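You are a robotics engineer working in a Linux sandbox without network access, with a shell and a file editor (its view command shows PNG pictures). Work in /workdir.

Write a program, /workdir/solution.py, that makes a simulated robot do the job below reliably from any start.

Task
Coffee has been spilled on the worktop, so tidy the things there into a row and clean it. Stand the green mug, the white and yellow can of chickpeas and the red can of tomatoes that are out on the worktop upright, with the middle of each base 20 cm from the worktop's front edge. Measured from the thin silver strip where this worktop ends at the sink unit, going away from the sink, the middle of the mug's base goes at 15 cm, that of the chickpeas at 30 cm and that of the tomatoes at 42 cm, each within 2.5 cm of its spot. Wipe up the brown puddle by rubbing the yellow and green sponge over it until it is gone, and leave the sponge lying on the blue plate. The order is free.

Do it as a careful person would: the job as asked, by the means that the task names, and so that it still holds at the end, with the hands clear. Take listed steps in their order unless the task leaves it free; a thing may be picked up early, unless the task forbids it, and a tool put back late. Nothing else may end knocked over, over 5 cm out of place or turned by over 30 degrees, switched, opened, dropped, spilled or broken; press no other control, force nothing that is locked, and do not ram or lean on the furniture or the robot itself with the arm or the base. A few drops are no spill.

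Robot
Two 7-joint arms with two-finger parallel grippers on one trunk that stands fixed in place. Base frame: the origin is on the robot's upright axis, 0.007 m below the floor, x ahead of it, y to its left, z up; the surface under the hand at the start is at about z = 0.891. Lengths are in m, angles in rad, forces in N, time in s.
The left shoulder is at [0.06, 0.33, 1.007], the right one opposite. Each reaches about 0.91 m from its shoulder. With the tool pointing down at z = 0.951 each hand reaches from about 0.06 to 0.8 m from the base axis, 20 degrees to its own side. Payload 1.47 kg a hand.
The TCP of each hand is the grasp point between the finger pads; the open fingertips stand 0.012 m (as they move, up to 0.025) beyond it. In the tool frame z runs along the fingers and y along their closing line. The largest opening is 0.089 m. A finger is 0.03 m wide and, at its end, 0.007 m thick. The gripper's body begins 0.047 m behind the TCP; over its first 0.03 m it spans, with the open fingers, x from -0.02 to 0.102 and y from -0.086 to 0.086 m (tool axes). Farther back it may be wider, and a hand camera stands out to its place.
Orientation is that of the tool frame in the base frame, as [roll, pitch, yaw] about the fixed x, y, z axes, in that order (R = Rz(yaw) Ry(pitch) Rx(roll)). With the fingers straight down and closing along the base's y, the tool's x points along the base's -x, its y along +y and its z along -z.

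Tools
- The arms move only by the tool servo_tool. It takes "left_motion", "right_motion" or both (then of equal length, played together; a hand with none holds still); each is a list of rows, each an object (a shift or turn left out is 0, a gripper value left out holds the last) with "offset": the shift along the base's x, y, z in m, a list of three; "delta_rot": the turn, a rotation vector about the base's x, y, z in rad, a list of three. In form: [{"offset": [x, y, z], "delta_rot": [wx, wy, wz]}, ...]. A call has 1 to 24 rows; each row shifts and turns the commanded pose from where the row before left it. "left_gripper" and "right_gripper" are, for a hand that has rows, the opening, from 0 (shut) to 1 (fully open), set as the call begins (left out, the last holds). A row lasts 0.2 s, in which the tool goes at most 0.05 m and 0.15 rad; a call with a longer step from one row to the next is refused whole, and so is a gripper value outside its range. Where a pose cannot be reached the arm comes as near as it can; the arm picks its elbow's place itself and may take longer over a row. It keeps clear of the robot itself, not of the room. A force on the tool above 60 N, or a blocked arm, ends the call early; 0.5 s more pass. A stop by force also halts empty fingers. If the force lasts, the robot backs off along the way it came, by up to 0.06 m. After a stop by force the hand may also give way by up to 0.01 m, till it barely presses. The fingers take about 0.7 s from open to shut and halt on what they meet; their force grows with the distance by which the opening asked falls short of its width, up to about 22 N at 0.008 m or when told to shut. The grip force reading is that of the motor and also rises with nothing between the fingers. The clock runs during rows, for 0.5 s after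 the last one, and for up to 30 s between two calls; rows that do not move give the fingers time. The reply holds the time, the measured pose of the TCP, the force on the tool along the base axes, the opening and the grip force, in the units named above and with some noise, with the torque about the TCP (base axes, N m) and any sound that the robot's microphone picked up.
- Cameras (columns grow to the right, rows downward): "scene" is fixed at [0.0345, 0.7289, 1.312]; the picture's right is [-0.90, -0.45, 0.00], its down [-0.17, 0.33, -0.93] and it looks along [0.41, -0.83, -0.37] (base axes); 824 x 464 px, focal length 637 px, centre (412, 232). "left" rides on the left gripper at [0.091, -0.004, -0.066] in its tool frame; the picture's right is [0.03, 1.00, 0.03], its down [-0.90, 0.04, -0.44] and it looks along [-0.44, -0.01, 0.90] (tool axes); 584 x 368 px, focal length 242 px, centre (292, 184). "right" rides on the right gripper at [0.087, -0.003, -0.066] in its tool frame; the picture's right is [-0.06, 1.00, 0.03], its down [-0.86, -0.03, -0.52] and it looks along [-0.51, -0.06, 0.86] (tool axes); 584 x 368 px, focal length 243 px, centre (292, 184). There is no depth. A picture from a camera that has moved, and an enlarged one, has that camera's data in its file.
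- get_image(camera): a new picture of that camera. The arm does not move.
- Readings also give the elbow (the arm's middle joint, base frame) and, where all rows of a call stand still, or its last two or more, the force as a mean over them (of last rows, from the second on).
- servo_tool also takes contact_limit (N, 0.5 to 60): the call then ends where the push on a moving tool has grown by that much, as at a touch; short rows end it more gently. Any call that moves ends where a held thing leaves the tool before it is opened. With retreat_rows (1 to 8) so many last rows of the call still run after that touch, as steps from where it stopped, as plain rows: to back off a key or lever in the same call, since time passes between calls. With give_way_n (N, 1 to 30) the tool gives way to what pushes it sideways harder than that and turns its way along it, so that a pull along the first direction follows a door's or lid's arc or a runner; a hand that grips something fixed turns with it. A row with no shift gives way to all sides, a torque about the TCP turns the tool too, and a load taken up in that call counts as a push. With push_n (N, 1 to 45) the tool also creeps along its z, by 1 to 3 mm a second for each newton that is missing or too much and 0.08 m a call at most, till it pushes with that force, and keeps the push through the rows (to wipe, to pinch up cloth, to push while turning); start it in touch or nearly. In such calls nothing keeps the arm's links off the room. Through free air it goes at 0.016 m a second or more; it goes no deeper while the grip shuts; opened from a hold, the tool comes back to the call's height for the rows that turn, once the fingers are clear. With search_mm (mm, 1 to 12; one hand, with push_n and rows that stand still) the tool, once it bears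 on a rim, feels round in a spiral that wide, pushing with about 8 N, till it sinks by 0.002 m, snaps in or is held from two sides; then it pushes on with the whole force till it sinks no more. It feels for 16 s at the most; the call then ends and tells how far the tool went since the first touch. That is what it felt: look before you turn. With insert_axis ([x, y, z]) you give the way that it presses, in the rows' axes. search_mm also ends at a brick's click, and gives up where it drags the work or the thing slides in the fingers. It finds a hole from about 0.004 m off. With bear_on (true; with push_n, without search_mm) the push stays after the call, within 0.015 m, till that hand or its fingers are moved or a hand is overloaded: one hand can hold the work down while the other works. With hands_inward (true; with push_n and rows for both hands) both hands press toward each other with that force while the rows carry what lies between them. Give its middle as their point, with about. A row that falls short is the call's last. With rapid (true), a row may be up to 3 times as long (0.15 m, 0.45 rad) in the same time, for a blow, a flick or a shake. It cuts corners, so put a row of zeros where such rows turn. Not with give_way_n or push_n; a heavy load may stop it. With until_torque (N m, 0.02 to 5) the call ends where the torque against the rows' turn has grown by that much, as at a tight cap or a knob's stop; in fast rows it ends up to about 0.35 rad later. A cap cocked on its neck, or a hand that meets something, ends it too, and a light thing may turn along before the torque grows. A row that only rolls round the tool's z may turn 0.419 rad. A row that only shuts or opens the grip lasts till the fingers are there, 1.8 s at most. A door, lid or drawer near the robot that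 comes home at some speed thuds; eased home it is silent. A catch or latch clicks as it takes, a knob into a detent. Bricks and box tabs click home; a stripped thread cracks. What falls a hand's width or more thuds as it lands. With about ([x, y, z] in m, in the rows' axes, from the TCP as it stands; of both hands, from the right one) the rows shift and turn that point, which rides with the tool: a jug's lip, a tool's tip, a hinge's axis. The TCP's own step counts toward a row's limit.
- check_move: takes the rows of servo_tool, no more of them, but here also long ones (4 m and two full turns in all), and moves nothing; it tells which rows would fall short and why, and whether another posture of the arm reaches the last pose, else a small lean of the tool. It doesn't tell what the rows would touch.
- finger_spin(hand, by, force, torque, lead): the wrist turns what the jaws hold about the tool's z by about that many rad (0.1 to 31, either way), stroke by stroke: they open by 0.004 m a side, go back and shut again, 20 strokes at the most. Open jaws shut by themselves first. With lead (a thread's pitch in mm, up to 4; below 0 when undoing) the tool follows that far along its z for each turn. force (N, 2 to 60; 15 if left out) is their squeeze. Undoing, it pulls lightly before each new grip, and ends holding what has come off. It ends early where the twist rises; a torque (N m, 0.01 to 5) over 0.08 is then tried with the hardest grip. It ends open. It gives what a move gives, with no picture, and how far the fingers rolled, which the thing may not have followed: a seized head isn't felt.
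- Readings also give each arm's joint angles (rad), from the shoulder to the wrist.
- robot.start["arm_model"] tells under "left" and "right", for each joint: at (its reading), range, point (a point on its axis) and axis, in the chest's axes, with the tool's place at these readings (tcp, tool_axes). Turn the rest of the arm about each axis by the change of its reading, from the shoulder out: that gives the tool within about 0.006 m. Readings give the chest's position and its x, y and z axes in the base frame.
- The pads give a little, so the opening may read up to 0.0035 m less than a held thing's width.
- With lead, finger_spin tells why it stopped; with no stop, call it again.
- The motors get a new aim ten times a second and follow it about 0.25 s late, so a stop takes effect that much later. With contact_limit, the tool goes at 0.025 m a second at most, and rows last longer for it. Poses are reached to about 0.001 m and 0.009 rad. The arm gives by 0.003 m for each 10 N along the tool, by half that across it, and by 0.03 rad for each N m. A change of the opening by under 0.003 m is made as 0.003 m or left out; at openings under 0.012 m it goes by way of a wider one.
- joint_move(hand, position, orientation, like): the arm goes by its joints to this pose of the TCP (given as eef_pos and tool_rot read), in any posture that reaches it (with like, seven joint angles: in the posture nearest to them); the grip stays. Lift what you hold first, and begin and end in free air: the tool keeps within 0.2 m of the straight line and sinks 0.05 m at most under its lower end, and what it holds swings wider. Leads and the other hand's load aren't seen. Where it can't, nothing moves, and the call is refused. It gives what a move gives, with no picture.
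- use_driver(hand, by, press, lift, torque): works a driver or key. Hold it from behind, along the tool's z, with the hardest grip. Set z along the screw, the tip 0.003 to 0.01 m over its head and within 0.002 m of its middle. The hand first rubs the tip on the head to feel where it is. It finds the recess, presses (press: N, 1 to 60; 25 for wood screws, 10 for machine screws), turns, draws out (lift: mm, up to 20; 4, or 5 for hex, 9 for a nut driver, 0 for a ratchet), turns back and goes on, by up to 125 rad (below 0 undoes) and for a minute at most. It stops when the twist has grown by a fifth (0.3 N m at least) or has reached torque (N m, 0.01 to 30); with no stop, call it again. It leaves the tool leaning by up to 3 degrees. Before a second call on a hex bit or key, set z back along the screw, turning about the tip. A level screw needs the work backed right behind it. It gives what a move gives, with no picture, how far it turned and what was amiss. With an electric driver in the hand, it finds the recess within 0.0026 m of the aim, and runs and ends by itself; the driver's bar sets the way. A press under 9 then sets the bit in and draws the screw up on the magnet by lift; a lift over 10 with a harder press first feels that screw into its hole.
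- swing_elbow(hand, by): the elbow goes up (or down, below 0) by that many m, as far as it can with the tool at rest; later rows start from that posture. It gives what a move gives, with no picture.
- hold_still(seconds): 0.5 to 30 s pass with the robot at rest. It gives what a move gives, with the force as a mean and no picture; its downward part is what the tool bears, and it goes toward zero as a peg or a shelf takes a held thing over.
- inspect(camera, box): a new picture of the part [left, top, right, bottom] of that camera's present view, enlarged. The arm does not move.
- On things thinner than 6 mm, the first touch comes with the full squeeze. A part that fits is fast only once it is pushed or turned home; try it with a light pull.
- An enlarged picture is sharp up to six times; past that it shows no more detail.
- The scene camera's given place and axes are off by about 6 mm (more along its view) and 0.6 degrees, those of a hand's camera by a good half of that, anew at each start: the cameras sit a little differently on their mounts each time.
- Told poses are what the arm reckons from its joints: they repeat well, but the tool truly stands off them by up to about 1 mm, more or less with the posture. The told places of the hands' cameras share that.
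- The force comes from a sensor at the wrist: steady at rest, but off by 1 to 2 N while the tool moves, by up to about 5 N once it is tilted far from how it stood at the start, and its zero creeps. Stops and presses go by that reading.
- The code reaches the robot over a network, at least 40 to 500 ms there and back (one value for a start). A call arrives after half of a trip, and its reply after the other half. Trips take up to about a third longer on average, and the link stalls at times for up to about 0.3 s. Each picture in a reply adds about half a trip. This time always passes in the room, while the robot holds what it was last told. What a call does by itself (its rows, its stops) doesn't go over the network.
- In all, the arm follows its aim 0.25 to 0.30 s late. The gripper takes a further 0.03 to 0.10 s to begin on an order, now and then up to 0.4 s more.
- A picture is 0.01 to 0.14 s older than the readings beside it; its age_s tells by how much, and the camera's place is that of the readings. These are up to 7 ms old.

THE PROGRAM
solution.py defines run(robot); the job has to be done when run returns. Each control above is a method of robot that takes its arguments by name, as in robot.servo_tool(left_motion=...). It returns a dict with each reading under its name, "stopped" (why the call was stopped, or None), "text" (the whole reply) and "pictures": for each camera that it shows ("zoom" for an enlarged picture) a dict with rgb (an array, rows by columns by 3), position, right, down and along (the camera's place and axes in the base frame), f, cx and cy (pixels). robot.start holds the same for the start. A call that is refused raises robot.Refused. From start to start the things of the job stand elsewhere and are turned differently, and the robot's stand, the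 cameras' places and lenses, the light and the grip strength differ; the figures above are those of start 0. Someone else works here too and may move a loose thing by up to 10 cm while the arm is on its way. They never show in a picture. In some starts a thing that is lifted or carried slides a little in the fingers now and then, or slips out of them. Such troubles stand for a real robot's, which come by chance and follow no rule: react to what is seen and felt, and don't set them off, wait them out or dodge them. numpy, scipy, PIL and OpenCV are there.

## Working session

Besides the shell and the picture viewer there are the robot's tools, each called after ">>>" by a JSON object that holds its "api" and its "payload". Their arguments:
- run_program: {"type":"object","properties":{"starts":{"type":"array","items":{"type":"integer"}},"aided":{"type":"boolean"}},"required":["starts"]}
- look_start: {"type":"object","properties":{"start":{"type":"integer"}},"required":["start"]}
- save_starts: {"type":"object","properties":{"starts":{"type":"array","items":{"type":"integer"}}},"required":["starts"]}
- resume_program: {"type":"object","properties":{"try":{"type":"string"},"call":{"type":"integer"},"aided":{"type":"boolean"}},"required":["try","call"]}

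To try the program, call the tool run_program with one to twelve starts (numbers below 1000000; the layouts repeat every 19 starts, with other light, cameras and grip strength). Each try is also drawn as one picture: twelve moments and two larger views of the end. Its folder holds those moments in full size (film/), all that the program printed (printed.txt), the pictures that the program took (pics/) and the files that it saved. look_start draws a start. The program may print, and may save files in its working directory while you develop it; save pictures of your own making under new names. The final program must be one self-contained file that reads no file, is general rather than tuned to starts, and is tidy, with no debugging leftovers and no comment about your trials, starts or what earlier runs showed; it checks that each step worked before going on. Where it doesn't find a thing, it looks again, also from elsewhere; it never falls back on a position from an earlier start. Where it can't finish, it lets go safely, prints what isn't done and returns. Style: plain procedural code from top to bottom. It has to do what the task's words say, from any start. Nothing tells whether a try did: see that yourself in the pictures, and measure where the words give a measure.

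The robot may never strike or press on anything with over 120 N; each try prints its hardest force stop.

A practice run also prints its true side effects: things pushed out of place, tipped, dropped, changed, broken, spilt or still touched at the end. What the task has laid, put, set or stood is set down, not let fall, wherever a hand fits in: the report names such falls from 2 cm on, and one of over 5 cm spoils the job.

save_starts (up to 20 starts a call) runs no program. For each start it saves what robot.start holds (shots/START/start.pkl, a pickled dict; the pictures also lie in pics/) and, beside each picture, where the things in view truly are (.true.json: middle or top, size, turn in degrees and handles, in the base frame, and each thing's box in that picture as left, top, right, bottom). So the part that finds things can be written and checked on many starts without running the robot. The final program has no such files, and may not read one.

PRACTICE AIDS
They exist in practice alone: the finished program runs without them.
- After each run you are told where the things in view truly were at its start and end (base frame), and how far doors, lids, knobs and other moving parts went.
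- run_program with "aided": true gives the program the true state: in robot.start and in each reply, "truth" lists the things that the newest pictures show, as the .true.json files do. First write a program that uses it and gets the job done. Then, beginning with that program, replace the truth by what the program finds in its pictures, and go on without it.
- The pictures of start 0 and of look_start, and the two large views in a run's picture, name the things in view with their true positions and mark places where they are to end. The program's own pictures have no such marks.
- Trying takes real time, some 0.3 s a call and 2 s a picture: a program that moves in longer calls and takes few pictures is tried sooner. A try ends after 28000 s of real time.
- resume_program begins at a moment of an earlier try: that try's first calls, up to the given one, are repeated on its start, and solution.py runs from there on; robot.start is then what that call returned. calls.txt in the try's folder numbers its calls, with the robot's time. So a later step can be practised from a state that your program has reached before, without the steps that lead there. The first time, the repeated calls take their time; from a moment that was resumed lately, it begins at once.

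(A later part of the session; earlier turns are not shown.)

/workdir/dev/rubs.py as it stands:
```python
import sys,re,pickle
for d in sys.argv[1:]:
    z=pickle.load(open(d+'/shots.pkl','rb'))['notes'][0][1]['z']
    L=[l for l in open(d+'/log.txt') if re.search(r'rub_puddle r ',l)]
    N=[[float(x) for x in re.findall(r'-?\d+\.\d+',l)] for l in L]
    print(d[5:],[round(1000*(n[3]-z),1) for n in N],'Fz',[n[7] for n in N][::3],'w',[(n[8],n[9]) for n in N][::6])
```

>>> {"api": "run_program", "payload": {"starts": [11,38,47,51,54,46,50,44,42,56,48,45], "aided": true}}

```text
start 11: the program ran to its end; ended at 257 s after 150 calls; force stops 0; side effects: none; picture: runs/011_start11/film.png
truly, at the start (base frame, m): mug middle [0.371, 0.245, 0.926], turned -88.0 degrees; worktop end top [0.463, 0.114, 0.88], turned -88.0 degrees; can of chickpeas middle [0.376, 0.097, 0.935], turned 66.0 degrees; can of tomatoes middle [0.409, -0.025, 0.934], turned -88.0 degrees; sponge middle [0.417, -0.172, 0.895]; side plate middle [0.471, -0.369, 0.889], turned 68.0 degrees; cheese bowl middle [0.674, -0.111, 0.912], turned -80.0 degrees; kitchen scale tare button middle [0.652, 0.175, 0.898], slid to -0.0 (shut 0.0, open 0.002); seasoning dish middle [0.648, 0.068, 0.902], turned -114.0 degrees
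truly, at the end (base frame, m): mug middle [0.533, 0.197, 0.926], turned -88.0 degrees; worktop end top [0.463, 0.114, 0.88], turned -88.0 degrees; can of chickpeas middle [0.539, 0.065, 0.935], turned 66.0 degrees; can of tomatoes middle [0.544, -0.057, 0.934], turned -89.0 degrees; sponge middle [0.472, -0.368, 0.902]; side plate middle [0.471, -0.369, 0.889], turned 68.0 degrees; cheese bowl middle [0.674, -0.111, 0.912], turned -80.0 degrees; kitchen scale tare button middle [0.652, 0.175, 0.898], slid to -0.0 (shut 0.0, open 0.002); seasoning dish middle [0.648, 0.068, 0.902], turned -114.0 degrees; kitchen scale middle [0.713, 0.255, 0.888], turned -70.0 degrees
truly, parts that move: kitchen scale tare button slides from 0 (shut) to 2 (open) mm: -0 at the start, -0 to -0 on the way, -0 at the end; top drawer slides from 0 (shut) to 466 (open) mm: 0 at the start, 0 to 0 on the way, 0 at the end; top pan unit pan drawer slides from 0 (shut) to 466 (open) mm: 0 at the start, 0 to 0 on the way, 0 at the end; second drawer slides from 0 (shut) to 466 (open) mm: 0 at the start, 0 to 0 on the way, 0 at the end; minus key slides from 0 (shut) to 1 (open) mm: -0 at the start, -0 to -0 on the way, -0 at the end; middle pan unit pan drawer slides from 0 (shut) to 466 (open) mm: 0 at the start, 0 to 0 on the way, 0 at the end
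Done.

start 38: the program ran to its end; ended at 305 s after 150 calls; force stops 0; side effects: none; picture: runs/011_start38/film.png
truly, at the start (base frame, m): mug middle [0.421, 0.242, 0.937], turned -94.0 degrees; worktop end top [0.486, 0.074, 0.891], turned -94.0 degrees; can of chickpeas middle [0.396, 0.108, 0.944], turned -23.0 degrees; can of tomatoes middle [0.424, -0.063, 0.944], turned 36.0 degrees; sponge middle [0.374, -0.188, 0.907]; side plate middle [0.398, -0.432, 0.9], turned -45.0 degrees; kitchen scale tare button middle [0.675, 0.087, 0.909], slid to -0.0 (shut 0.0, open 0.002); seasoning dish middle [0.664, -0.068, 0.913], turned -99.0 degrees; cheese bowl middle [0.743, -0.227, 0.923], turned -73.0 degrees; tongs middle [0.751, -0.358, 0.905], turned 0.0 degrees; top drawer middle [0.587, 0.017, 0.767], slid to 0.0 (shut 0.0, open 0.466)
truly, at the end (base frame, m): mug middle [0.565, 0.147, 0.937], turned -95.0 degrees; worktop end top [0.486, 0.074, 0.891], turned -94.0 degrees; can of chickpeas middle [0.554, 0.015, 0.944], turned -22.0 degrees; can of tomatoes middle [0.546, -0.107, 0.944], turned 36.0 degrees; sponge middle [0.402, -0.428, 0.913]; side plate middle [0.398, -0.432, 0.9], turned -45.0 degrees; seasoning dish middle [0.664, -0.068, 0.913], turned -99.0 degrees; kitchen scale tare button middle [0.675, 0.087, 0.909], slid to -0.0 (shut 0.0, open 0.002); cheese bowl middle [0.743, -0.227, 0.923], turned -73.0 degrees; kitchen scale middle [0.751, 0.152, 0.899], turned -82.0 degrees
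truly, parts that move: kitchen scale tare button slides from 0 (shut) to 2 (open) mm: -0 at the start, -0 to -0 on the way, -0 at the end; top drawer slides from 0 (shut) to 466 (open) mm: 0 at the start, 0 to 0 on the way, 0 at the end; minus key slides from 0 (shut) to 1 (open) mm: -0 at the start, -0 to -0 on the way, -0 at the end
Done.

start 47: the program ran to its end; ended at 246 s after 148 calls; force stops 0; side effects: none; picture: runs/011_start47/film.png
truly, at the start (base frame, m): mug middle [0.48, 0.363, 0.957], turned -85.0 degrees; can of chickpeas middle [0.463, 0.191, 0.968], turned 95.0 degrees; can of tomatoes middle [0.497, 0.058, 0.967], turned -95.0 degrees; sponge middle [0.475, -0.067, 0.925]; side plate middle [0.569, -0.274, 0.919], turned -100.0 degrees
truly, at the end (base frame, m): mug middle [0.589, 0.323, 0.957], turned -85.0 degrees; worktop end top [0.528, 0.229, 0.909], turned -85.0 degrees; can of chickpeas middle [0.601, 0.192, 0.968], turned 95.0 degrees; can of tomatoes middle [0.611, 0.072, 0.967], turned -96.0 degrees; sponge middle [0.57, -0.276, 0.932]; side plate middle [0.569, -0.274, 0.919], turned -100.0 degrees; kitchen scale tare button middle [0.683, 0.353, 0.928], slid to -0.0 (shut 0.0, open 0.002); seasoning dish middle [0.74, 0.226, 0.932], turned -72.0 degrees; cheese bowl middle [0.792, -0.012, 0.942], turned -68.0 degrees; kitchen scale middle [0.778, 0.396, 0.918], turned -98.0 degrees
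truly, parts that move: kitchen scale tare button slides from 0 (shut) to 2 (open) mm: -0 at the start, -0 to -0 on the way, -0 at the end; top drawer slides from 0 (shut) to 484 (open) mm: 0 at the start, 0 to 0 on the way, 0 at the end; minus key slides from 0 (shut) to 2 (open) mm: -0 at the start, -0 to -0 on the way, -0 at the end; second drawer slides from 0 (shut) to 484 (open) mm: 0 at the start, 0 to 0 on the way, 0 at the end; top pan unit pan drawer slides from 0 (shut) to 484 (open) mm: 0 at the start, 0 to 0 on the way, 0 at the end; plus key slides from 0 (shut) to 2 (open) mm: -0 at the start, -0 to -0 on the way, -0 at the end; heat key slides from 0 (shut) to 2 (open) mm: -0 at the start, -0 to -0 on the way, -0 at the end
Done.

start 51: the program ran to its end; ended at 277 s after 166 calls; force stops 0; side effects: none; picture: runs/011_start51/film.png
truly, at the start (base frame, m): mug middle [0.452, 0.326, 0.952], turned -95.0 degrees; worktop end top [0.481, 0.153, 0.904], turned -95.0 degrees; can of chickpeas middle [0.405, 0.14, 0.96], turned -132.0 degrees; can of tomatoes middle [0.385, -0.003, 0.964], turned -41.0 degrees; sponge middle [0.377, -0.157, 0.921]; side plate middle [0.424, -0.334, 0.914], turned -82.0 degrees; cheese bowl middle [0.667, -0.137, 0.937], turned -65.0 degrees; seasoning dish middle [0.667, 0.081, 0.927], turned -128.0 degrees; kitchen scale tare button middle [0.693, 0.186, 0.923], slid to -0.0 (shut 0.0, open 0.002)
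truly, at the end (base frame, m): mug middle [0.56, 0.231, 0.952], turned -95.0 degrees; worktop end top [0.481, 0.153, 0.904], turned -95.0 degrees; can of chickpeas middle [0.548, 0.099, 0.96], turned -133.0 degrees; can of tomatoes middle [0.537, -0.021, 0.964], turned -41.0 degrees; sponge middle [0.424, -0.329, 0.927]; side plate middle [0.425, -0.334, 0.914], turned -82.0 degrees; cheese bowl middle [0.667, -0.137, 0.937], turned -65.0 degrees; seasoning dish middle [0.667, 0.081, 0.927], turned -128.0 degrees; kitchen scale tare button middle [0.693, 0.186, 0.923], slid to -0.0 (shut 0.0, open 0.002)
truly, parts that move: kitchen scale tare button slides from 0 (shut) to 2 (open) mm: -0 at the start, -0 to -0 on the way, -0 at the end; minus key slides from 0 (shut) to 2 (open) mm: -0 at the start, -0 to -0 on the way, -0 at the end; top drawer slides from 0 (shut) to 475 (open) mm: 0 at the start, 0 to 0 on the way, 0 at the end; plus key slides from 0 (shut) to 2 (open) mm: -0 at the start, -0 to -0 on the way, -0 at the end; heat key slides from 0 (shut) to 2 (open) mm: -0 at the start, -0 to -0 on the way, -0 at the end; power key slides from 0 (shut) to 2 (open) mm: -0 at the start, -0 to -0 on the way, -0 at the end; top pan unit pan drawer slides from 0 (shut) to 475 (open) mm: 0 at the start, 0 to 0 on the way, 0 at the end; second drawer slides from 0 (shut) to 475 (open) mm: 0 at the start, 0 to 0 on the way, 0 at the end
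Looking again: the place of the chickpeas has changed.
Done.

start 54: the program ran to its end; ended at 288 s after 175 calls; force stops 0; side effects: none; picture: runs/011_start54/film.png
truly, at the start (base frame, m): mug middle [0.501, 0.233, 0.951], turned -96.0 degrees; worktop end top [0.509, 0.051, 0.904], turned -96.0 degrees; can of chickpeas middle [0.455, 0.011, 0.957], turned 162.0 degrees; can of tomatoes middle [0.435, -0.082, 0.962], turned -96.0 degrees; sponge middle [0.38, -0.204, 0.92]; side plate middle [0.439, -0.462, 0.914], turned -102.0 degrees; kitchen scale tare button middle [0.711, 0.058, 0.923], slid to -0.0 (shut 0.0, open 0.002); seasoning dish middle [0.72, -0.057, 0.927], turned -86.0 degrees; top drawer middle [0.61, -0.01, 0.778], slid to 0.0 (shut 0.0, open 0.475)
truly, at the end (base frame, m): mug middle [0.588, 0.13, 0.951], turned -97.0 degrees; worktop end top [0.509, 0.051, 0.904], turned -96.0 degrees; can of chickpeas middle [0.574, -0.005, 0.957], turned 162.0 degrees; can of tomatoes middle [0.563, -0.125, 0.962], turned -95.0 degrees; sponge middle [0.441, -0.459, 0.926]; side plate middle [0.439, -0.462, 0.914], turned -102.0 degrees; seasoning dish middle [0.72, -0.057, 0.927], turned -86.0 degrees; cheese bowl middle [0.772, -0.252, 0.937], turned -100.0 degrees
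truly, parts that move: kitchen scale tare button slides from 0 (shut) to 2 (open) mm: -0 at the start, -0 to -0 on the way, -0 at the end; top drawer slides from 0 (shut) to 475 (open) mm: 0 at the start, 0 to 0 on the way, 0 at the end; minus key slides from 0 (shut) to 2 (open) mm: -0 at the start, -0 to -0 on the way, -0 at the end; plus key slides from 0 (shut) to 2 (open) mm: -0 at the start, -0 to -0 on the way, -0 at the end; heat key slides from 0 (shut) to 2 (open) mm: -0 at the start, -0 to -0 on the way, -0 at the end; second drawer slides from 0 (shut) to 475 (open) mm: 0 at the start, 0 to 0 on the way, 0 at the end; top pan unit pan drawer slides from 0 (shut) to 475 (open) mm: 0 at the start, 0 to 0 on the way, 0 at the end; power key slides from 0 (shut) to 2 (open) mm: -0 at the start, -0 to -0 on the way, -0 at the end
Looking again: the left hand met something or lost its load.
Done.

start 46: the program ran to its end; ended at 263 s after 167 calls; force stops 0; side effects: none; picture: runs/011_start46/film.png
truly, at the start (base frame, m): mug middle [0.461, 0.229, 0.926], turned -92.0 degrees; worktop end top [0.514, 0.082, 0.879], turned -92.0 degrees; can of chickpeas middle [0.458, 0.115, 0.933], turned 2.0 degrees; can of tomatoes middle [0.416, -0.038, 0.93], turned 165.0 degrees; sponge middle [0.436, -0.152, 0.895]; side plate middle [0.47, -0.42, 0.889], turned 89.0 degrees; kitchen scale tare button middle [0.674, 0.114, 0.898], slid to -0.0 (shut 0.0, open 0.002)
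truly, at the end (base frame, m): mug middle [0.591, 0.16, 0.926], turned -91.0 degrees; worktop end top [0.514, 0.082, 0.879], turned -92.0 degrees; can of chickpeas middle [0.586, 0.028, 0.933], turned 2.0 degrees; can of tomatoes middle [0.582, -0.092, 0.93], turned 165.0 degrees; sponge middle [0.47, -0.418, 0.901]; side plate middle [0.47, -0.42, 0.889], turned 89.0 degrees; kitchen scale tare button middle [0.674, 0.114, 0.898], slid to -0.0 (shut 0.0, open 0.002); seasoning dish middle [0.726, -0.012, 0.902], turned -59.0 degrees; cheese bowl middle [0.759, -0.222, 0.911], turned -53.0 degrees; kitchen scale middle [0.759, 0.167, 0.888], turned -91.0 degrees
truly, parts that move: kitchen scale tare button slides from 0 (shut) to 2 (open) mm: -0 at the start, -0 to -0 on the way, -0 at the end; top drawer slides from 0 (shut) to 467 (open) mm: 0 at the start, 0 to 0 on the way, 0 at the end
Looking again: the place of the mug has changed.
Done.

start 50: the program ran to its end; ended at 291 s after 150 calls; force stops 0; side effects: none; picture: runs/011_start50/film.png
truly, at the start (base frame, m): mug middle [0.449, 0.292, 0.932], turned -88.0 degrees; worktop end top [0.523, 0.145, 0.885], turned -88.0 degrees; can of chickpeas middle [0.473, 0.156, 0.935], turned -7.0 degrees; can of tomatoes middle [0.487, -0.01, 0.941], turned -154.0 degrees; sponge middle [0.467, -0.115, 0.901]; side plate middle [0.503, -0.371, 0.895], turned -71.0 degrees
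truly, at the end (base frame, m): mug middle [0.594, 0.227, 0.932], turned -89.0 degrees; worktop end top [0.523, 0.145, 0.885], turned -88.0 degrees; can of chickpeas middle [0.599, 0.098, 0.935], turned -7.0 degrees; can of tomatoes middle [0.601, -0.024, 0.941], turned -154.0 degrees; sponge middle [0.504, -0.366, 0.907]; side plate middle [0.503, -0.371, 0.895], turned -71.0 degrees; seasoning dish middle [0.703, 0.044, 0.908], turned -121.0 degrees; cheese bowl middle [0.734, -0.141, 0.917], turned -92.0 degrees; kitchen scale tare button middle [0.748, 0.21, 0.904], slid to -0.0 (shut 0.0, open 0.002)
truly, parts that move: kitchen scale tare button slides from 0 (shut) to 2 (open) mm: -0 at the start, -0 to -0 on the way, -0 at the end; top drawer slides from 0 (shut) to 467 (open) mm: 0 at the start, 0 to 0 on the way, 0 at the end; minus key slides from 0 (shut) to 1 (open) mm: -0 at the start, -0 to -0 on the way, -0 at the end; plus key slides from 0 (shut) to 1 (open) mm: -0 at the start, -0 to -0 on the way, -0 at the end; heat key slides from 0 (shut) to 1 (open) mm: -0 at the start, -0 to -0 on the way, -0 at the end; power key slides from 0 (shut) to 1 (open) mm: -0 at the start, -0 to -0 on the way, -0 at the end
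Done.

start 44: the program ran to its end; ended at 263 s after 167 calls; force stops 0; side effects: none; picture: runs/011_start44/film.png
truly, at the start (base frame, m): mug middle [0.446, 0.29, 0.932], turned -89.0 degrees; worktop end top [0.497, 0.183, 0.885], turned -89.0 degrees; can of chickpeas middle [0.482, 0.155, 0.941], turned 137.0 degrees; can of tomatoes middle [0.453, 0.02, 0.938], turned 77.0 degrees; sponge middle [0.42, -0.134, 0.901]; side plate middle [0.476, -0.294, 0.895], turned -81.0 degrees; seasoning dish middle [0.68, 0.13, 0.908], turned -109.0 degrees; kitchen scale tare button middle [0.685, 0.283, 0.904], slid to -0.0 (shut 0.0, open 0.002); cheese bowl middle [0.71, -0.04, 0.918], turned -95.0 degrees
truly, at the end (base frame, m): mug middle [0.571, 0.264, 0.932], turned -89.0 degrees; worktop end top [0.497, 0.183, 0.885], turned -89.0 degrees; can of chickpeas middle [0.574, 0.133, 0.941], turned 137.0 degrees; can of tomatoes middle [0.573, 0.01, 0.938], turned 78.0 degrees; sponge middle [0.476, -0.292, 0.907]; side plate middle [0.477, -0.294, 0.895], turned -81.0 degrees; kitchen scale tare button middle [0.685, 0.283, 0.904], slid to -0.0 (shut 0.0, open 0.002); cheese bowl middle [0.71, -0.04, 0.918], turned -95.0 degrees; seasoning dish middle [0.68, 0.13, 0.908], turned -109.0 degrees; kitchen scale middle [0.776, 0.325, 0.894], turned -98.0 degrees; tongs middle [0.743, -0.228, 0.9], turned -11.0 degrees
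truly, parts that move: kitchen scale tare button slides from 0 (shut) to 2 (open) mm: -0 at the start, -0 to -0 on the way, -0 at the end; minus key slides from 0 (shut) to 1 (open) mm: -0 at the start, -0 to -0 on the way, -0 at the end; top drawer slides from 0 (shut) to 466 (open) mm: 0 at the start, 0 to 0 on the way, 0 at the end; top pan unit pan drawer slides from 0 (shut) to 466 (open) mm: 0 at the start, 0 to 0 on the way, 0 at the end
Looking again: the place of the tomatoes has changed.
Done.

start 42: the program ran to its end; ended at 277 s after 151 calls; force stops 0; side effects: none; picture: runs/011_start42/film.png
truly, at the start (base frame, m): mug middle [0.391, 0.296, 0.951], turned -89.0 degrees; worktop end top [0.465, 0.18, 0.904], turned -89.0 degrees; can of chickpeas middle [0.397, 0.159, 0.96], turned 142.0 degrees; can of tomatoes middle [0.394, 0.033, 0.963], turned 112.0 degrees; sponge middle [0.401, -0.063, 0.92]; side plate middle [0.454, -0.322, 0.914], turned -91.0 degrees; cheese bowl middle [0.665, -0.13, 0.936], turned -98.0 degrees; kitchen scale tare button middle [0.642, 0.243, 0.923], slid to -0.0 (shut 0.0, open 0.002); seasoning dish middle [0.675, 0.145, 0.927], turned -99.0 degrees; top drawer middle [0.573, 0.131, 0.778], slid to 0.0 (shut 0.0, open 0.475)
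truly, at the end (base frame, m): mug middle [0.536, 0.262, 0.951], turned -89.0 degrees; worktop end top [0.465, 0.18, 0.904], turned -89.0 degrees; can of chickpeas middle [0.538, 0.133, 0.96], turned 141.0 degrees; can of tomatoes middle [0.539, 0.012, 0.963], turned 111.0 degrees; sponge middle [0.456, -0.322, 0.926]; side plate middle [0.455, -0.322, 0.914], turned -91.0 degrees; kitchen scale tare button middle [0.642, 0.243, 0.923], slid to -0.0 (shut 0.0, open 0.002); cheese bowl middle [0.665, -0.13, 0.936], turned -98.0 degrees; seasoning dish middle [0.675, 0.145, 0.927], turned -99.0 degrees; kitchen scale middle [0.724, 0.303, 0.913], turned -86.0 degrees
truly, parts that move: kitchen scale tare button slides from 0 (shut) to 2 (open) mm: -0 at the start, -0 to -0 on the way, -0 at the end; top drawer slides from 0 (shut) to 475 (open) mm: 0 at the start, 0 to 0 on the way, 0 at the end; minus key slides from 0 (shut) to 2 (open) mm: -0 at the start, -0 to -0 on the way, -0 at the end; plus key slides from 0 (shut) to 2 (open) mm: -0 at the start, -0 to -0 on the way, -0 at the end
Done.

start 56: the program ran to its end; ended at 293 s after 171 calls; force stops 0; side effects: none; picture: runs/011_start56/film.png
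truly, at the start (base frame, m): mug middle [0.423, 0.342, 0.948], turned -92.0 degrees; can of chickpeas middle [0.407, 0.178, 0.955], turned 165.0 degrees; can of tomatoes middle [0.422, 0.077, 0.954], turned -89.0 degrees; sponge middle [0.419, -0.063, 0.917]; side plate middle [0.453, -0.386, 0.91], turned 94.0 degrees
truly, at the end (base frame, m): mug middle [0.552, 0.242, 0.948], turned -91.0 degrees; worktop end top [0.477, 0.16, 0.9], turned -92.0 degrees; can of chickpeas middle [0.546, 0.108, 0.955], turned 168.0 degrees; can of tomatoes middle [0.545, -0.01, 0.954], turned -90.0 degrees; sponge middle [0.453, -0.385, 0.923]; side plate middle [0.453, -0.386, 0.91], turned 94.0 degrees; seasoning dish middle [0.688, 0.046, 0.923], turned -71.0 degrees; cheese bowl middle [0.737, -0.11, 0.933], turned -74.0 degrees; kitchen scale middle [0.765, 0.269, 0.909], turned -61.0 degrees
truly, parts that move: kitchen scale tare button slides from 0 (shut) to 2 (open) mm: -0 at the start, -0 to -0 on the way, -0 at the end; minus key slides from 0 (shut) to 2 (open) mm: -0 at the start, -0 to -0 on the way, -0 at the end; top drawer slides from 0 (shut) to 475 (open) mm: 0 at the start, 0 to 0 on the way, 0 at the end; plus key slides from 0 (shut) to 2 (open) mm: -0 at the start, -0 to -0 on the way, -0 at the end; heat key slides from 0 (shut) to 2 (open) mm: -0 at the start, -0 to -0 on the way, -0 at the end; power key slides from 0 (shut) to 2 (open) mm: -0 at the start, -0 to -0 on the way, -0 at the end; top pan unit pan drawer slides from 0 (shut) to 475 (open) mm: 0 at the start, 0 to 0 on the way, 0 at the end; second drawer slides from 0 (shut) to 475 (open) mm: 0 at the start, 0 to 0 on the way, 0 at the end
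Looking again: the place of the mug has changed.
Done.

start 48: the program ran to its end; ended at 279 s after 149 calls; force stops 0; side effects: none; picture: runs/011_start48/film.png
truly, at the start (base frame, m): mug middle [0.457, 0.248, 0.951], turned -94.0 degrees; worktop end top [0.509, 0.069, 0.903], turned -94.0 degrees; can of chickpeas middle [0.472, 0.068, 0.957], turned 88.0 degrees; can of tomatoes middle [0.433, -0.079, 0.958], turned 150.0 degrees; sponge middle [0.41, -0.257, 0.92]; side plate middle [0.452, -0.432, 0.913], turned -91.0 degrees; seasoning dish middle [0.686, -0.007, 0.926], turned -133.0 degrees; kitchen scale tare button middle [0.765, 0.086, 0.922], slid to -0.0 (shut 0.0, open 0.002); top drawer middle [0.612, 0.012, 0.778], slid to 0.0 (shut 0.0, open 0.475); kitchen scale middle [0.8, 0.182, 0.912], turned -53.0 degrees
truly, at the end (base frame, m): mug middle [0.586, 0.147, 0.951], turned -94.0 degrees; worktop end top [0.509, 0.069, 0.903], turned -94.0 degrees; can of chickpeas middle [0.577, 0.016, 0.957], turned 88.0 degrees; can of tomatoes middle [0.57, -0.104, 0.958], turned 150.0 degrees; sponge middle [0.453, -0.434, 0.926]; side plate middle [0.454, -0.433, 0.913], turned -91.0 degrees; seasoning dish middle [0.686, -0.007, 0.926], turned -133.0 degrees; cheese bowl middle [0.758, -0.23, 0.936], turned -134.0 degrees; kitchen scale tare button middle [0.765, 0.086, 0.922], slid to -0.0 (shut 0.0, open 0.002)
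truly, parts that move: kitchen scale tare button slides from 0 (shut) to 2 (open) mm: -0 at the start, -0 to -0 on the way, -0 at the end; top drawer slides from 0 (shut) to 475 (open) mm: 0 at the start, 0 to 0 on the way, 0 at the end; second drawer slides from 0 (shut) to 475 (open) mm: 0 at the start, 0 to 0 on the way, 0 at the end; top pan unit pan drawer slides from 0 (shut) to 475 (open) mm: 0 at the start, 0 to 0 on the way, 0 at the end
Done.

start 45: the program ran to its end; ended at 276 s after 148 calls; force stops 0; side effects: none; picture: runs/011_start45/film.png
truly, at the start (base frame, m): mug middle [0.518, 0.286, 0.954], turned -94.0 degrees; worktop end top [0.537, 0.125, 0.907], turned -94.0 degrees; can of chickpeas middle [0.497, 0.105, 0.959], turned 136.0 degrees; can of tomatoes middle [0.467, -0.011, 0.966], turned -94.0 degrees; sponge middle [0.423, -0.136, 0.923]; side plate middle [0.503, -0.381, 0.917], turned 89.0 degrees; kitchen scale tare button middle [0.707, 0.21, 0.926], slid to -0.0 (shut 0.0, open 0.002); cheese bowl middle [0.753, -0.125, 0.94], turned -126.0 degrees; seasoning dish middle [0.748, 0.063, 0.93], turned -59.0 degrees
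truly, at the end (base frame, m): mug middle [0.615, 0.203, 0.954], turned -95.0 degrees; worktop end top [0.537, 0.125, 0.907], turned -94.0 degrees; can of chickpeas middle [0.607, 0.071, 0.959], turned 135.0 degrees; can of tomatoes middle [0.599, -0.048, 0.966], turned -94.0 degrees; sponge middle [0.505, -0.381, 0.929]; side plate middle [0.503, -0.381, 0.917], turned 89.0 degrees; kitchen scale tare button middle [0.707, 0.21, 0.926], slid to -0.0 (shut 0.0, open 0.002); cheese bowl middle [0.753, -0.125, 0.94], turned -126.0 degrees; seasoning dish middle [0.748, 0.063, 0.93], turned -59.0 degrees; kitchen scale middle [0.802, 0.249, 0.916], turned -100.0 degrees
truly, parts that move: kitchen scale tare button slides from 0 (shut) to 2 (open) mm: -0 at the start, -0 to -0 on the way, -0 at the end; minus key slides from 0 (shut) to 2 (open) mm: -0 at the start, -0 to -0 on the way, -0 at the end; top drawer slides from 0 (shut) to 475 (open) mm: 0 at the start, 0 to 0 on the way, 0 at the end; top pan unit pan drawer slides from 0 (shut) to 475 (open) mm: 0 at the start, 0 to 0 on the way, 0 at the end; second drawer slides from 0 (shut) to 475 (open) mm: 0 at the start, 0 to 0 on the way, 0 at the end; middle pan unit pan drawer slides from 0 (shut) to 475 (open) mm: 0 at the start, 0 to 0 on the way, 0 at the end
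Done.
```

```bash
cd /workdir && ls runs | tail -15 && python3 dev/score.py runs/011_* && python3 dev/rubs.py runs/011_*
```

```text
010_start33
010_start35
010_start36
011_start11
011_start38
011_start42
011_start44
011_start45
011_start46
011_start47
011_start48
011_start50
011_start51
011_start54
011_start56
== runs/011_start11 t 256.3 | Done.
  stains [[0.01, 0.015, 0.015]] found YYYYY cal (2553, 1764) dz 0.6 edge 0.56 strip 0.78
  z -0.3 s 0.980 corner [-2.5  1. ] end mug [-4.4  0.3] t0 chi [-3.3  1.7] t0 tom [-1.2  2.4] t0 sp [1. 1.]
  tops -5.3 -7.3 -7.6 close m0.4 m2.6 c1.7 c2.9 c2.1 t2.9 t1.6 s1.5 s3.0
== runs/011_start38 t 303.9 | Done.
  stains [[0.012, 0.013, 0.017]] found YYYYY cal (1939, 2400) dz 1.3 edge 0.39 strip 0.65
  z -0.3 s 0.983 corner [-2.1  1.7] end mug [-1.7  1.8] t0 chi [-0.2 -0.3] t0 tom [2.  0.2] t0 sp [4. 4.]
  tops -4.0 -4.3 -6.9 close m1.3 m1.0 c1.5 c1.3 t1.9 t2.2 s1.9 s1.6
== runs/011_start42 t 276.5 | Done.
  stains [[0.008, 0.003, 0.002]] found YYYYY cal (1966, 2042) dz 0.6 edge 0.60 strip 0.76
  z -0.3 s 1.000 corner [-2.8  3.1] end mug [0.3 2.4] t0 chi [-1.7  2.2] t0 tom [-0.7  1.1] t0 sp [1. 0.]
  tops -6.4 -5.8 -3.9 close m1.5 m0.9 c0.5 c1.3 t1.6 t0.4 s0.2 s0.3
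== runs/011_start44 t 263.0 | Looking again: the place of the tomatoes has changed. Done.
  stains [[0.007, 0.008, 0.005]] found YYYYYY cal (1273, 1916) dz 2.7 edge 0.60 strip 0.79
  z 0.8 s 0.980 corner [-3.2  4. ] end mug [-3.6  2.9] t0 chi [-3.6  3.6] t0 tom [-0.6  0.4] t0 sp [-1.  2.]
  tops -5.0 -7.4 -7.6 close m0.1 m2.1 c0.2 c2.7 t2.1 t1.7 s1.3 s1.8
== runs/011_start45 t 274.9 | Done.
  stains [[0.005, 0.006, 0.006]] found YYYYY cal (1290, 1770) dz 1.0 edge 0.76 strip 0.66
  z 0.2 s 1.000 corner [-0.9  2.9] end mug [-2.2  2.7] t0 chi [-1.   3.6] t0 tom [-1.7  3.9] t0 sp [2. 0.]
  tops -3.3 -4.2 -6.9 close m1.1 m1.5 c2.9 c0.6 t1.9 t1.9 s0.8 s2.0
== runs/011_start46 t 262.3 | Looking again: the place of the mug has changed. Done.
  stains [[0.003, 0.006, 0.006]] found YYYYYY cal (1811, 1882) dz 0.2 edge 0.50 strip 0.72
  z 0.1 s 0.983 corner [-1.  -0.1] end mug [-4.   1.6] t0 chi [-2.9  1.6] t0 tom [-2.8  1.8] t0 sp [0. 2.]
  tops -6.1 -6.0 -5.2 close t0.5 t1.2 m2.3 m3.6 c0.5 c0.2 s1.5 s1.6
== runs/011_start47 t 245.3 | Done.
  stains [[None, 0.007, 0.007]] found YYYYY cal (1372, 1317) dz 0.2 edge 0.64 strip 0.63
  z 0.1 s 1.020 corner [-1.  1.] end mug [-2.4  1.5] t0 chi [-1.9  2. ] t0 tom [-1.5  1.5] t0 sp [ 1. -2.]
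  tops -3.8 -2.5 -5.7 close m1.0 m1.0 c1.0 c1.3 t1.3 t0.9 s1.5 s1.8
== runs/011_start48 t 277.8 | Done.
  stains [[0.002, 0.005, 0.006]] found YYYYY cal (1742, 1636) dz 1.3 edge 0.50 strip 0.61
  z 1.1 s 1.000 corner [-1.3  0.2] end mug [-2.2  1.4] t0 chi [-1.9  1.5] t0 tom [-1.7  2.9] t0 sp [-1. -1.]
  tops -3.0 -8.6 -6.9 close m1.6 m1.2 c1.9 c2.9 t2.2 t1.4 s1.3 s1.5
== runs/011_start50 t 289.5 | Done.
  stains [[0.008, 0.01, 0.011]] found YYYYY cal (1799, 1461) dz 0.2 edge 0.50 strip 0.67
  z 0.3 s 0.985 corner [-2.6  3.2] end mug [-2.3  2.2] t0 chi [-4.2  2.3] t0 tom [-2.2  0.1] t0 sp [1. 5.]
  tops -4.8 -5.0 -9.5 close m0.5 m2.1 c1.4 c3.7 t1.7 t1.6 s0.8 s0.5
== runs/011_start51 t 276.1 | Looking again: the place of the chickpeas has changed. Done.
  stains [[0.017, 0.015, 0.014]] found YYYYYY cal (1950, 1886) dz 1.9 edge 0.56 strip 0.58
  z 1.6 s 1.000 corner [-2.1  1.9] end mug [-3.6  1.9] t0 chi [-2.   1.5] t0 tom [-1.5  1. ] t0 sp [-1.  5.]
  tops -4.5 -4.3 -2.2 close m1.4 m1.8 c1.5 c1.6 t2.4 t1.3 s0.6 s0.8
== runs/011_start54 t 287.3 | Looking again: the left hand met something or lost its load. Done.
  stains [[0.006, 0.007, 0.008]] found YYYYYY cal (1589, 2125) dz 1.3 edge 0.65 strip 0.64
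  z 0.1 s 1.000 corner [-0.7  0.4] end mug [-5.8  0.6] t0 chi [-1.1  0.5] t0 tom [-0.6  2.1] t0 sp [2. 3.]
  tops -4.3 -5.9 -3.8 close m1.6 m1.2 m4.0 m2.4 c2.2 c1.4 t1.2 t1.6 s1.5 s2.8
== runs/011_start56 t 292.2 | Looking again: the place of the mug has changed. Done.
  stains [[0.007, 0.006, 0.006]] found YYYYYY cal (1809, 2211) dz 1.6 edge 0.73 strip 0.48
  z 0.7 s 1.000 corner [ 0.3 -2.4] end mug [-3.6  1.8] t0 chi [-0.4  0.8] t0 tom [-2.5  3.9] t0 sp [0. 1.]
  tops -3.9 -3.4 -3.3 close m2.7 m1.9 m3.3 c1.2 c1.0 t1.1 t1.7 s0.5 s1.3
011_start11 [np.float64(33.6), np.float64(33.3), np.float64(33.2), np.float64(32.9), np.float64(33.0), np.float64(33.0)] Fz [5.6, 6.3] w [(0.0391, 8.7)]
011_start38 [np.float64(32.7), np.float64(33.0), np.float64(32.8), np.float64(32.4), np.float64(32.8), np.float64(32.9)] Fz [5.3, 6.0] w [(0.0389, 9.0)]
011_start42 [np.float64(33.9), np.float64(33.6), np.float64(33.8), np.float64(33.6), np.float64(33.5), np.float64(33.6)] Fz [5.3, 5.5] w [(0.0392, 10.0)]
011_start44 [np.float64(32.0), np.float64(31.9), np.float64(32.1), np.float64(32.1), np.float64(32.1), np.float64(32.1)] Fz [5.8, 5.5] w [(0.0384, 9.8)]
011_start45 [np.float64(34.1), np.float64(33.8), np.float64(34.0), np.float64(34.0), np.float64(33.9), np.float64(33.9)] Fz [4.9, 5.0] w [(0.0387, 9.7)]
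011_start46 [np.float64(33.0), np.float64(32.7), np.float64(32.8), np.float64(32.8), np.float64(32.8), np.float64(32.9)] Fz [5.4, 5.5] w [(0.0392, 9.8)]
011_start47 [np.float64(35.1), np.float64(34.6), np.float64(34.9), np.float64(34.8), np.float64(35.0), np.float64(34.7)] Fz [5.5, 5.8] w [(0.0401, 9.7)]
011_start48 [np.float64(34.6), np.float64(33.9), np.float64(34.3), np.float64(34.2), np.float64(33.7), np.float64(33.7)] Fz [5.4, 5.6] w [(0.0384, 10.0)]
011_start50 [np.float64(33.4), np.float64(33.1), np.float64(33.0), np.float64(33.0), np.float64(33.0), np.float64(32.9)] Fz [5.8, 6.2] w [(0.0381, 9.7)]
011_start51 [np.float64(34.4), np.float64(34.4), np.float64(34.0), np.float64(34.5), np.float64(34.6), np.float64(34.3)] Fz [5.6, 5.3] w [(0.0392, 10.0)]
011_start54 [np.float64(35.4), np.float64(34.9), np.float64(34.8), np.float64(34.8), np.float64(34.7), np.float64(34.7)] Fz [4.8, 5.2] w [(0.0382, 10.1)]
011_start56 [np.float64(34.3), np.float64(33.3), np.float64(33.2), np.float64(33.3), np.float64(33.3), np.float64(33.1)] Fz [4.8, 5.2] w [(0.04, 9.6)]
```

```bash
cd /workdir && wc -l src/*.py && cat src/10_head.py src/20_pics.py src/30_frame.py
```

```text
   80 src/10_head.py
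  154 src/20_pics.py
   57 src/30_frame.py
  175 src/40_things.py
  187 src/50_move.py
  156 src/60_plan.py
  190 src/70_job.py
  999 total
"""Stand the mug and the two cans in a row, wipe up the coffee, lay the sponge on the plate.

Everything is measured with the hand cameras. A hand's "heading" is the direction, seen from
above, in which its camera stands out; the fingers point down and close across that direction.
"""
import itertools

import cv2
import numpy as np
from scipy import ndimage, optimize, signal
from scipy.spatial.transform import Rotation

ROW_FROM_EDGE = 0.20
FROM_STRIP = {"mug": 0.15, "chickpeas": 0.30, "tomatoes": 0.42}
NEAR_ENOUGH = 0.01
CLEAN = 0.022                   # brown tint that can't be told from the bare worktop
SHADING = 0.045                 # a tint as faint as this that outlasts a second wiping is a shadow

COLOUR = {"mug": "green", "chickpeas": "yellow", "tomatoes": "red"}
WIDEST_RADIUS = 0.041
RIM = 0.004                     # of a can or the mug, over the level at which its top looks roundest
SPONGE = np.array([0.09, 0.06, 0.032])
PLATE_RIM = 0.019
USUAL_HEIGHT = 0.89             # only to aim the first pictures; the real height is measured

SIDE = {"left": 1, "right": -1}
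SHOULDER = {"left": np.array([0.06, 0.33]), "right": np.array([0.06, -0.33])}
EASY_REACH = 0.61
WRIST_RANGE = 2.65              # of the heading, to either side of the direction from the shoulder
OPENING = 0.089
CAN_GRIP, SPONGE_GRIP = 0.052, 0.036
GRIP_DEPTH = 0.027              # of the grasp point under a can's lid or the mug's rim
LIFT = 0.018
TRAVEL_HEIGHT = 0.2
RUB_FORCE, RUB_RADIUS, RUB_ROUNDS = 6.0, 0.02, 6

# Viewpoints: left hand's x and y, right hand's x and y, height over the worktop, heading, tilt.
FRONT_VIEWPOINTS = [((0.38, 0.28), (0.38, -0.08), 0.28, np.pi, 0.0),
                    ((0.42, 0.10), (0.42, -0.28), 0.28, np.pi, 0.0)]
SIDE_VIEWPOINTS = [((0.46, 0.24), (0.46, -0.18), 0.26, np.pi / 2, 0.45)]
TOP_VIEWPOINTS = [((0.48, 0.12), (0.48, -0.28), 0.28, 0.0, 0.0),
                  ((0.55, 0.21), (0.55, -0.17), 0.27, 0.0, 0.42),
                  ((0.46, 0.31), (0.46, -0.04), 0.30, 0.0, 0.3)]


class Setback(Exception):
    """A step did not go as planned; the hand lets go and the robot looks at everything again."""


def unit(angle):
    return np.stack([np.cos(angle), np.sin(angle)], -1)


def bearing(vector):
    return np.arctan2(vector[1], vector[0])


def wrap(angle, period=2 * np.pi):
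    return (angle + period / 2) % period - period / 2


def apart(a, b):
    return np.linalg.norm(np.asarray(a) - b, axis=-1)


def turned(xy, angle):
    return xy[..., :1] * unit(angle) + xy[..., 1:2] * unit(angle + np.pi / 2)


def at_height(xy, z):
    xy = np.asarray(xy, float)
    return np.stack(np.broadcast_arrays(xy[..., 0], xy[..., 1], z), -1)


def grid(middle, half_x, half_y, step, angle=0.0):
    """Level points around a middle; the first index runs along the angle, the second across it."""
    a, b = (step * np.arange(-round(half / step), round(half / step) + 1) for half in (half_x, half_y))
    return np.asarray(middle) + a[:, None, None] * unit(angle) + b[None, :, None] * unit(angle + np.pi / 2)


# ---------------------------------------------------------------- pictures

def make_view(hand, picture, tcp, tool_rot, opening, z):
    """A picture with its camera's pose, balanced so that the grey worktop is neutral."""
    rgb = picture["rgb"].astype(np.float32)
    axes = Rotation.from_matrix([picture["right"], picture["down"], picture["along"]]).as_matrix()
    view = {"hand": hand, "f": picture["f"], "middle": np.array([picture["cx"], picture["cy"]]) - 0.5,
            "told_eye": np.array(picture["position"]), "told_axes": axes,
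            "eye": np.array(picture["position"]), "axes": axes}
    pixels = np.stack(np.indices(rgb.shape[:2])[::-1], -1)
    to_tool = Rotation.from_euler("xyz", tool_rot).as_matrix()
    ray = rays(view, pixels) @ to_tool
    eye = (view["eye"] - tcp) @ to_tool
    fingers = np.zeros(rgb.shape[:2], bool)
    for x in (-0.018, 0.0, 0.018):
        hit = eye + ray * ((x - eye[0]) / np.minimum(ray[..., :1], -1e-6))
        out, ahead = np.abs(hit[..., 1]) - opening / 2, hit[..., 2]
        fingers |= (ahead < 0.02) & (out > -0.008) & (out < 0.022 - 0.5 * np.minimum(ahead, 0))
    soft = cv2.GaussianBlur(rgb, (0, 0), 1.0)
    top = soft.max(-1)
    plain = (top > 50) & (soft.min(-1) > 0.65 * top) & (np.abs(to_level(view, pixels, z)[..., 0] - 0.57) < 0.17)
    white = np.median(soft[plain] if plain.sum() > 500 else soft.reshape(-1, 3), axis=0) + 1e-3
    view["colour"] = soft / white
    view["grey"] = (rgb / white).mean(-1)
    dark = ndimage.binary_opening(fingers & (view["colour"].max(-1) < 0.3), iterations=2)
    view["clear"] = (~ndimage.binary_dilation(dark, iterations=5)).astype(np.float32)
    hue, saturation, value = np.moveaxis(cv2.cvtColor(view["colour"], cv2.COLOR_RGB2HSV), -1, 0)
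    for name, middle, spread, least in (("red", 4, 21, 0.5), ("brown", 30, 22, 0.5), ("yellow", 49, 17, 0.33),
                                        ("green", 125, 42, 0.24), ("blue", 215, 25, 0.5)):
        mask = (np.abs(wrap(hue - middle, 360)) < spread) & (saturation > least) & (value > 0.1)
        view[name] = mask * view["clear"]
    return view


def correct(view, mount):
    """Put the camera where it really sits: mount holds a shift and a turn in the camera's axes."""
    view["eye"] = view["told_eye"] + mount[:3] @ view["told_axes"]
    view["axes"] = Rotation.from_rotvec(mount[3:6]).as_matrix() @ view["told_axes"]
    return view


def rays(view, pixels):
    return at_height((pixels - view["middle"]) / view["f"], 1.0) @ view["axes"]


def to_pixels(view, points):
    local = (points - view["eye"]) @ view["axes"].T
    return view["middle"] + view["f"] * local[..., :2] / np.maximum(local[..., 2:], 1e-3)


def to_level(view, pixels, z):
    ray = rays(view, pixels)
    return view["eye"][:2] + ray[..., :2] * (z - view["eye"][2]) / np.minimum(ray[..., 2:], -1e-6)


def sample(view, points, *layers):
    """What the view's layers show at a two-dimensional array of points; 0 outside the picture."""
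    pixels = to_pixels(view, points).astype(np.float32)
    return [cv2.remap(view[layer], pixels, None, cv2.INTER_LINEAR) for layer in layers]


def blur(image, sigma):
    return cv2.GaussianBlur(image.astype(np.float32), (0, 0), sigma)


def inner(clear, margin):
    return cv2.erode((clear > 0.99).astype(np.uint8), np.ones((2 * margin + 1,) * 2, np.uint8)) > 0


def patches(mask, thinnest):
    """The mask's connected parts, without specks and holes."""
    labels, count = ndimage.label(ndimage.binary_fill_holes(ndimage.binary_opening(mask, iterations=thinnest)))
    return [labels == label for label in range(1, count + 1)]


def border(patch, width):
    return ndimage.binary_dilation(patch, iterations=width) & ~patch


def summit(score):
    """The place of the highest value, to a fraction of a cell."""
    peak = np.array(np.unravel_index(np.argmax(score), score.shape))
    place = peak.astype(float)
    for axis, step in enumerate(np.eye(score.ndim, dtype=int)):
        if 0 < peak[axis] < score.shape[axis] - 1:
            a, b, c = score[tuple(peak - step)], score[tuple(peak)], score[tuple(peak + step)]
            place[axis] += 0.5 * (c - a) / max(2 * b - a - c, 1e-9)
    return place


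# ---------------------------------------------------------------- the worktop

def speckle(view, xy, z):
    """The surface's pattern as seen from straight above, with even contrast."""
    grey, clear = sample(view, at_height(xy, z), "grey", "clear")
    pattern = blur(grey, 0.8) - blur(grey, 3.0)
    seen = inner(clear, 5)
    return seen * pattern / np.sqrt(blur(pattern ** 2, 3.0) + 1e-6), seen


def rough_height(pairs):
    """The height at which the worktop's pattern is the same in both views of each pair."""
    heights = np.arange(0.78, 1.02, 0.002)
    score = np.zeros(len(heights))
    for a, b in pairs:
        xy = grid([0.55, (a["eye"][1] + b["eye"][1]) / 2], 0.18, 0.2, 0.003)
        score += [np.mean(speckle(a, xy, z)[0] * speckle(b, xy, z)[0]) for z in heights]
    return heights[np.argmax(ndimage.gaussian_filter1d(score, 1.0))]


def match_patches(views, z):
    """Patches of worktop that two views have in common, as (view, pixels, view, pixels)."""
    step, half, reach = 0.0015, 14, 16
    xy = grid([0.52, np.mean([view["eye"][1] for view in views])], 0.24, 0.36, step)
    maps = [speckle(view, xy, z) for view in views]
    edge = half + reach
    matches = []
    for i, j in itertools.combinations(range(len(views)), 2):
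        both = inner(maps[i][1] & maps[j][1], half)
        here, there = [], []
        for r, c in itertools.product(*(range(edge, n - edge, 16) for n in both.shape)):
            if both[r, c]:
                score = cv2.matchTemplate(maps[j][0][r - edge:r + edge + 1, c - edge:c + edge + 1],
                                          maps[i][0][r - half:r + half + 1, c - half:c + half + 1],
                                          cv2.TM_CCOEFF_NORMED)
                if score.max() > 0.45 and np.sum(score > 0.8 * score.max()) < 16:
                    here.append(xy[r, c])
                    there.append(xy[r, c] + step * (summit(score) - reach))
        if here:
            matches.append((views[i], to_pixels(views[i], at_height(here, z)),
                            views[j], to_pixels(views[j], at_height(there, z))))
    return matches


def fit_mount(views, z):
    """How one camera sits off its told pose, the worktop's height, and how many patches agree."""
    matches = match_patches(views, z)
    if not matches:
        return np.zeros(6), z, 0

    def misfit(guess):
        for view in views:
            correct(view, guess)
        return np.concatenate([to_level(a, p, guess[6]) - to_level(b, q, guess[6]) for a, p, b, q in matches])

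    spread = np.repeat([0.003, 0.006], 3)
    guess = np.append(np.zeros(6), z)
    for scale in (0.01, 0.005, 0.003, 0.002, 0.001, 0.001):
        weight = 1 / (1 + (apart(misfit(guess), 0) / scale) ** 2)
        guess = optimize.least_squares(
            lambda g: np.append(weight[:, None] * misfit(g) / 0.002, g[:6] / spread), guess, x_scale=0.003).x
    return guess[:6], guess[6], int(np.sum(apart(misfit(guess), 0) < 0.0015))


def find_front_edge(views, z):
    """The line where the lighter, greyer worktop begins, as (inward direction, distance from the base)."""
    step, turn = 0.002, np.radians(0.2)
    xy = grid([0.42, -0.1], 0.26, 0.52, step)
    rise, count = np.zeros(xy.shape[:2]), np.zeros(xy.shape[:2])
    for view in views:
        colour, clear = sample(view, at_height(xy, z), "colour", "clear")
        seen = inner(clear, 3)
        plain = inner((colour.min(-1) > 0.55 * colour.max(-1)) & (colour.max(-1) > 0.25), 2)
        change = np.gradient(ndimage.gaussian_filter(np.log(colour + 0.02), (0.7, 2, 0)), axis=0)
        lighter = np.clip(change.mean(-1) / 0.06, -0.3, 1)
        greyer = np.clip((change[..., 2] - change[..., :2].mean(-1)) / 0.03, -0.3, 1)
        rise += seen * plain * (0.5 * lighter + greyer * (xy[..., 0] < view["eye"][0] + 0.04))
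        count += seen
    rise /= np.maximum(count, 3)
    angles, distances = np.arange(-100, 101) * turn, np.arange(0.2, 0.62, step)
    score = np.zeros((len(angles), len(distances)))
    for i, angle in enumerate(angles):
        lines = distances[:, None, None] * unit(angle) + grid([0, 0], 0, 0.6, 0.004, angle)
        score[i] = ndimage.map_coordinates(rise, np.moveaxis((lines - xy[0, 0]) / step, -1, 0), order=1).mean(1)
    i, j = summit(score)
    DBG["edge"] = score
    return (angles[0] + i * turn, distances[0] + j * step) if score.max() > 0.08 else None


def find_strip(views, z, inward, distance):
    """The point where the middle of the silver strip meets the front edge."""
    step = 0.001
    xy = grid((distance + 0.155) * unit(inward) + 0.35 * unit(inward + np.pi / 2), 0.15, 0.3, step, inward)
    lines, count = np.zeros(xy.shape[:2]), np.zeros(xy.shape[:2])
    for view in views:
        grey, clear = sample(view, at_height(xy, z), "grey", "clear")
        seen = inner(clear, 6)
        change = np.gradient(ndimage.gaussian_filter(grey, (8, 1.2)), axis=1)
        lines += seen * np.minimum(np.abs(change) / 0.02, 1)
        count += seen
    score = np.ones(xy.shape[1])
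    for part in (slice(0, 50), slice(50, 170), slice(170, None)):
        line = ndimage.gaussian_filter1d(lines[part].sum(0) / np.maximum(count[part].sum(0), 50), 1.0)
        line = np.maximum(line - ndimage.percentile_filter(line, 25, 61), 0) + 0.01
        score *= np.max([np.sqrt(np.roll(line, half) * np.roll(line, -half)) for half in range(8, 13)], 0)
    DBG["strip"] = np.cbrt(score)
    return xy[0, np.argmax(score)] - 0.005 * unit(inward) if np.cbrt(score.max()) > 0.15 else None


DBG = {}


def from_edge(world, xy):
    return (xy - world["corner"]) @ unit(world["inward"])


def on_worktop(world, along, inward):
    """The point that lies so far from the strip, away from the sink, and so far in from the front edge."""
    return world["corner"] + along * unit(world["inward"] - np.pi / 2) + inward * unit(world["inward"])
```

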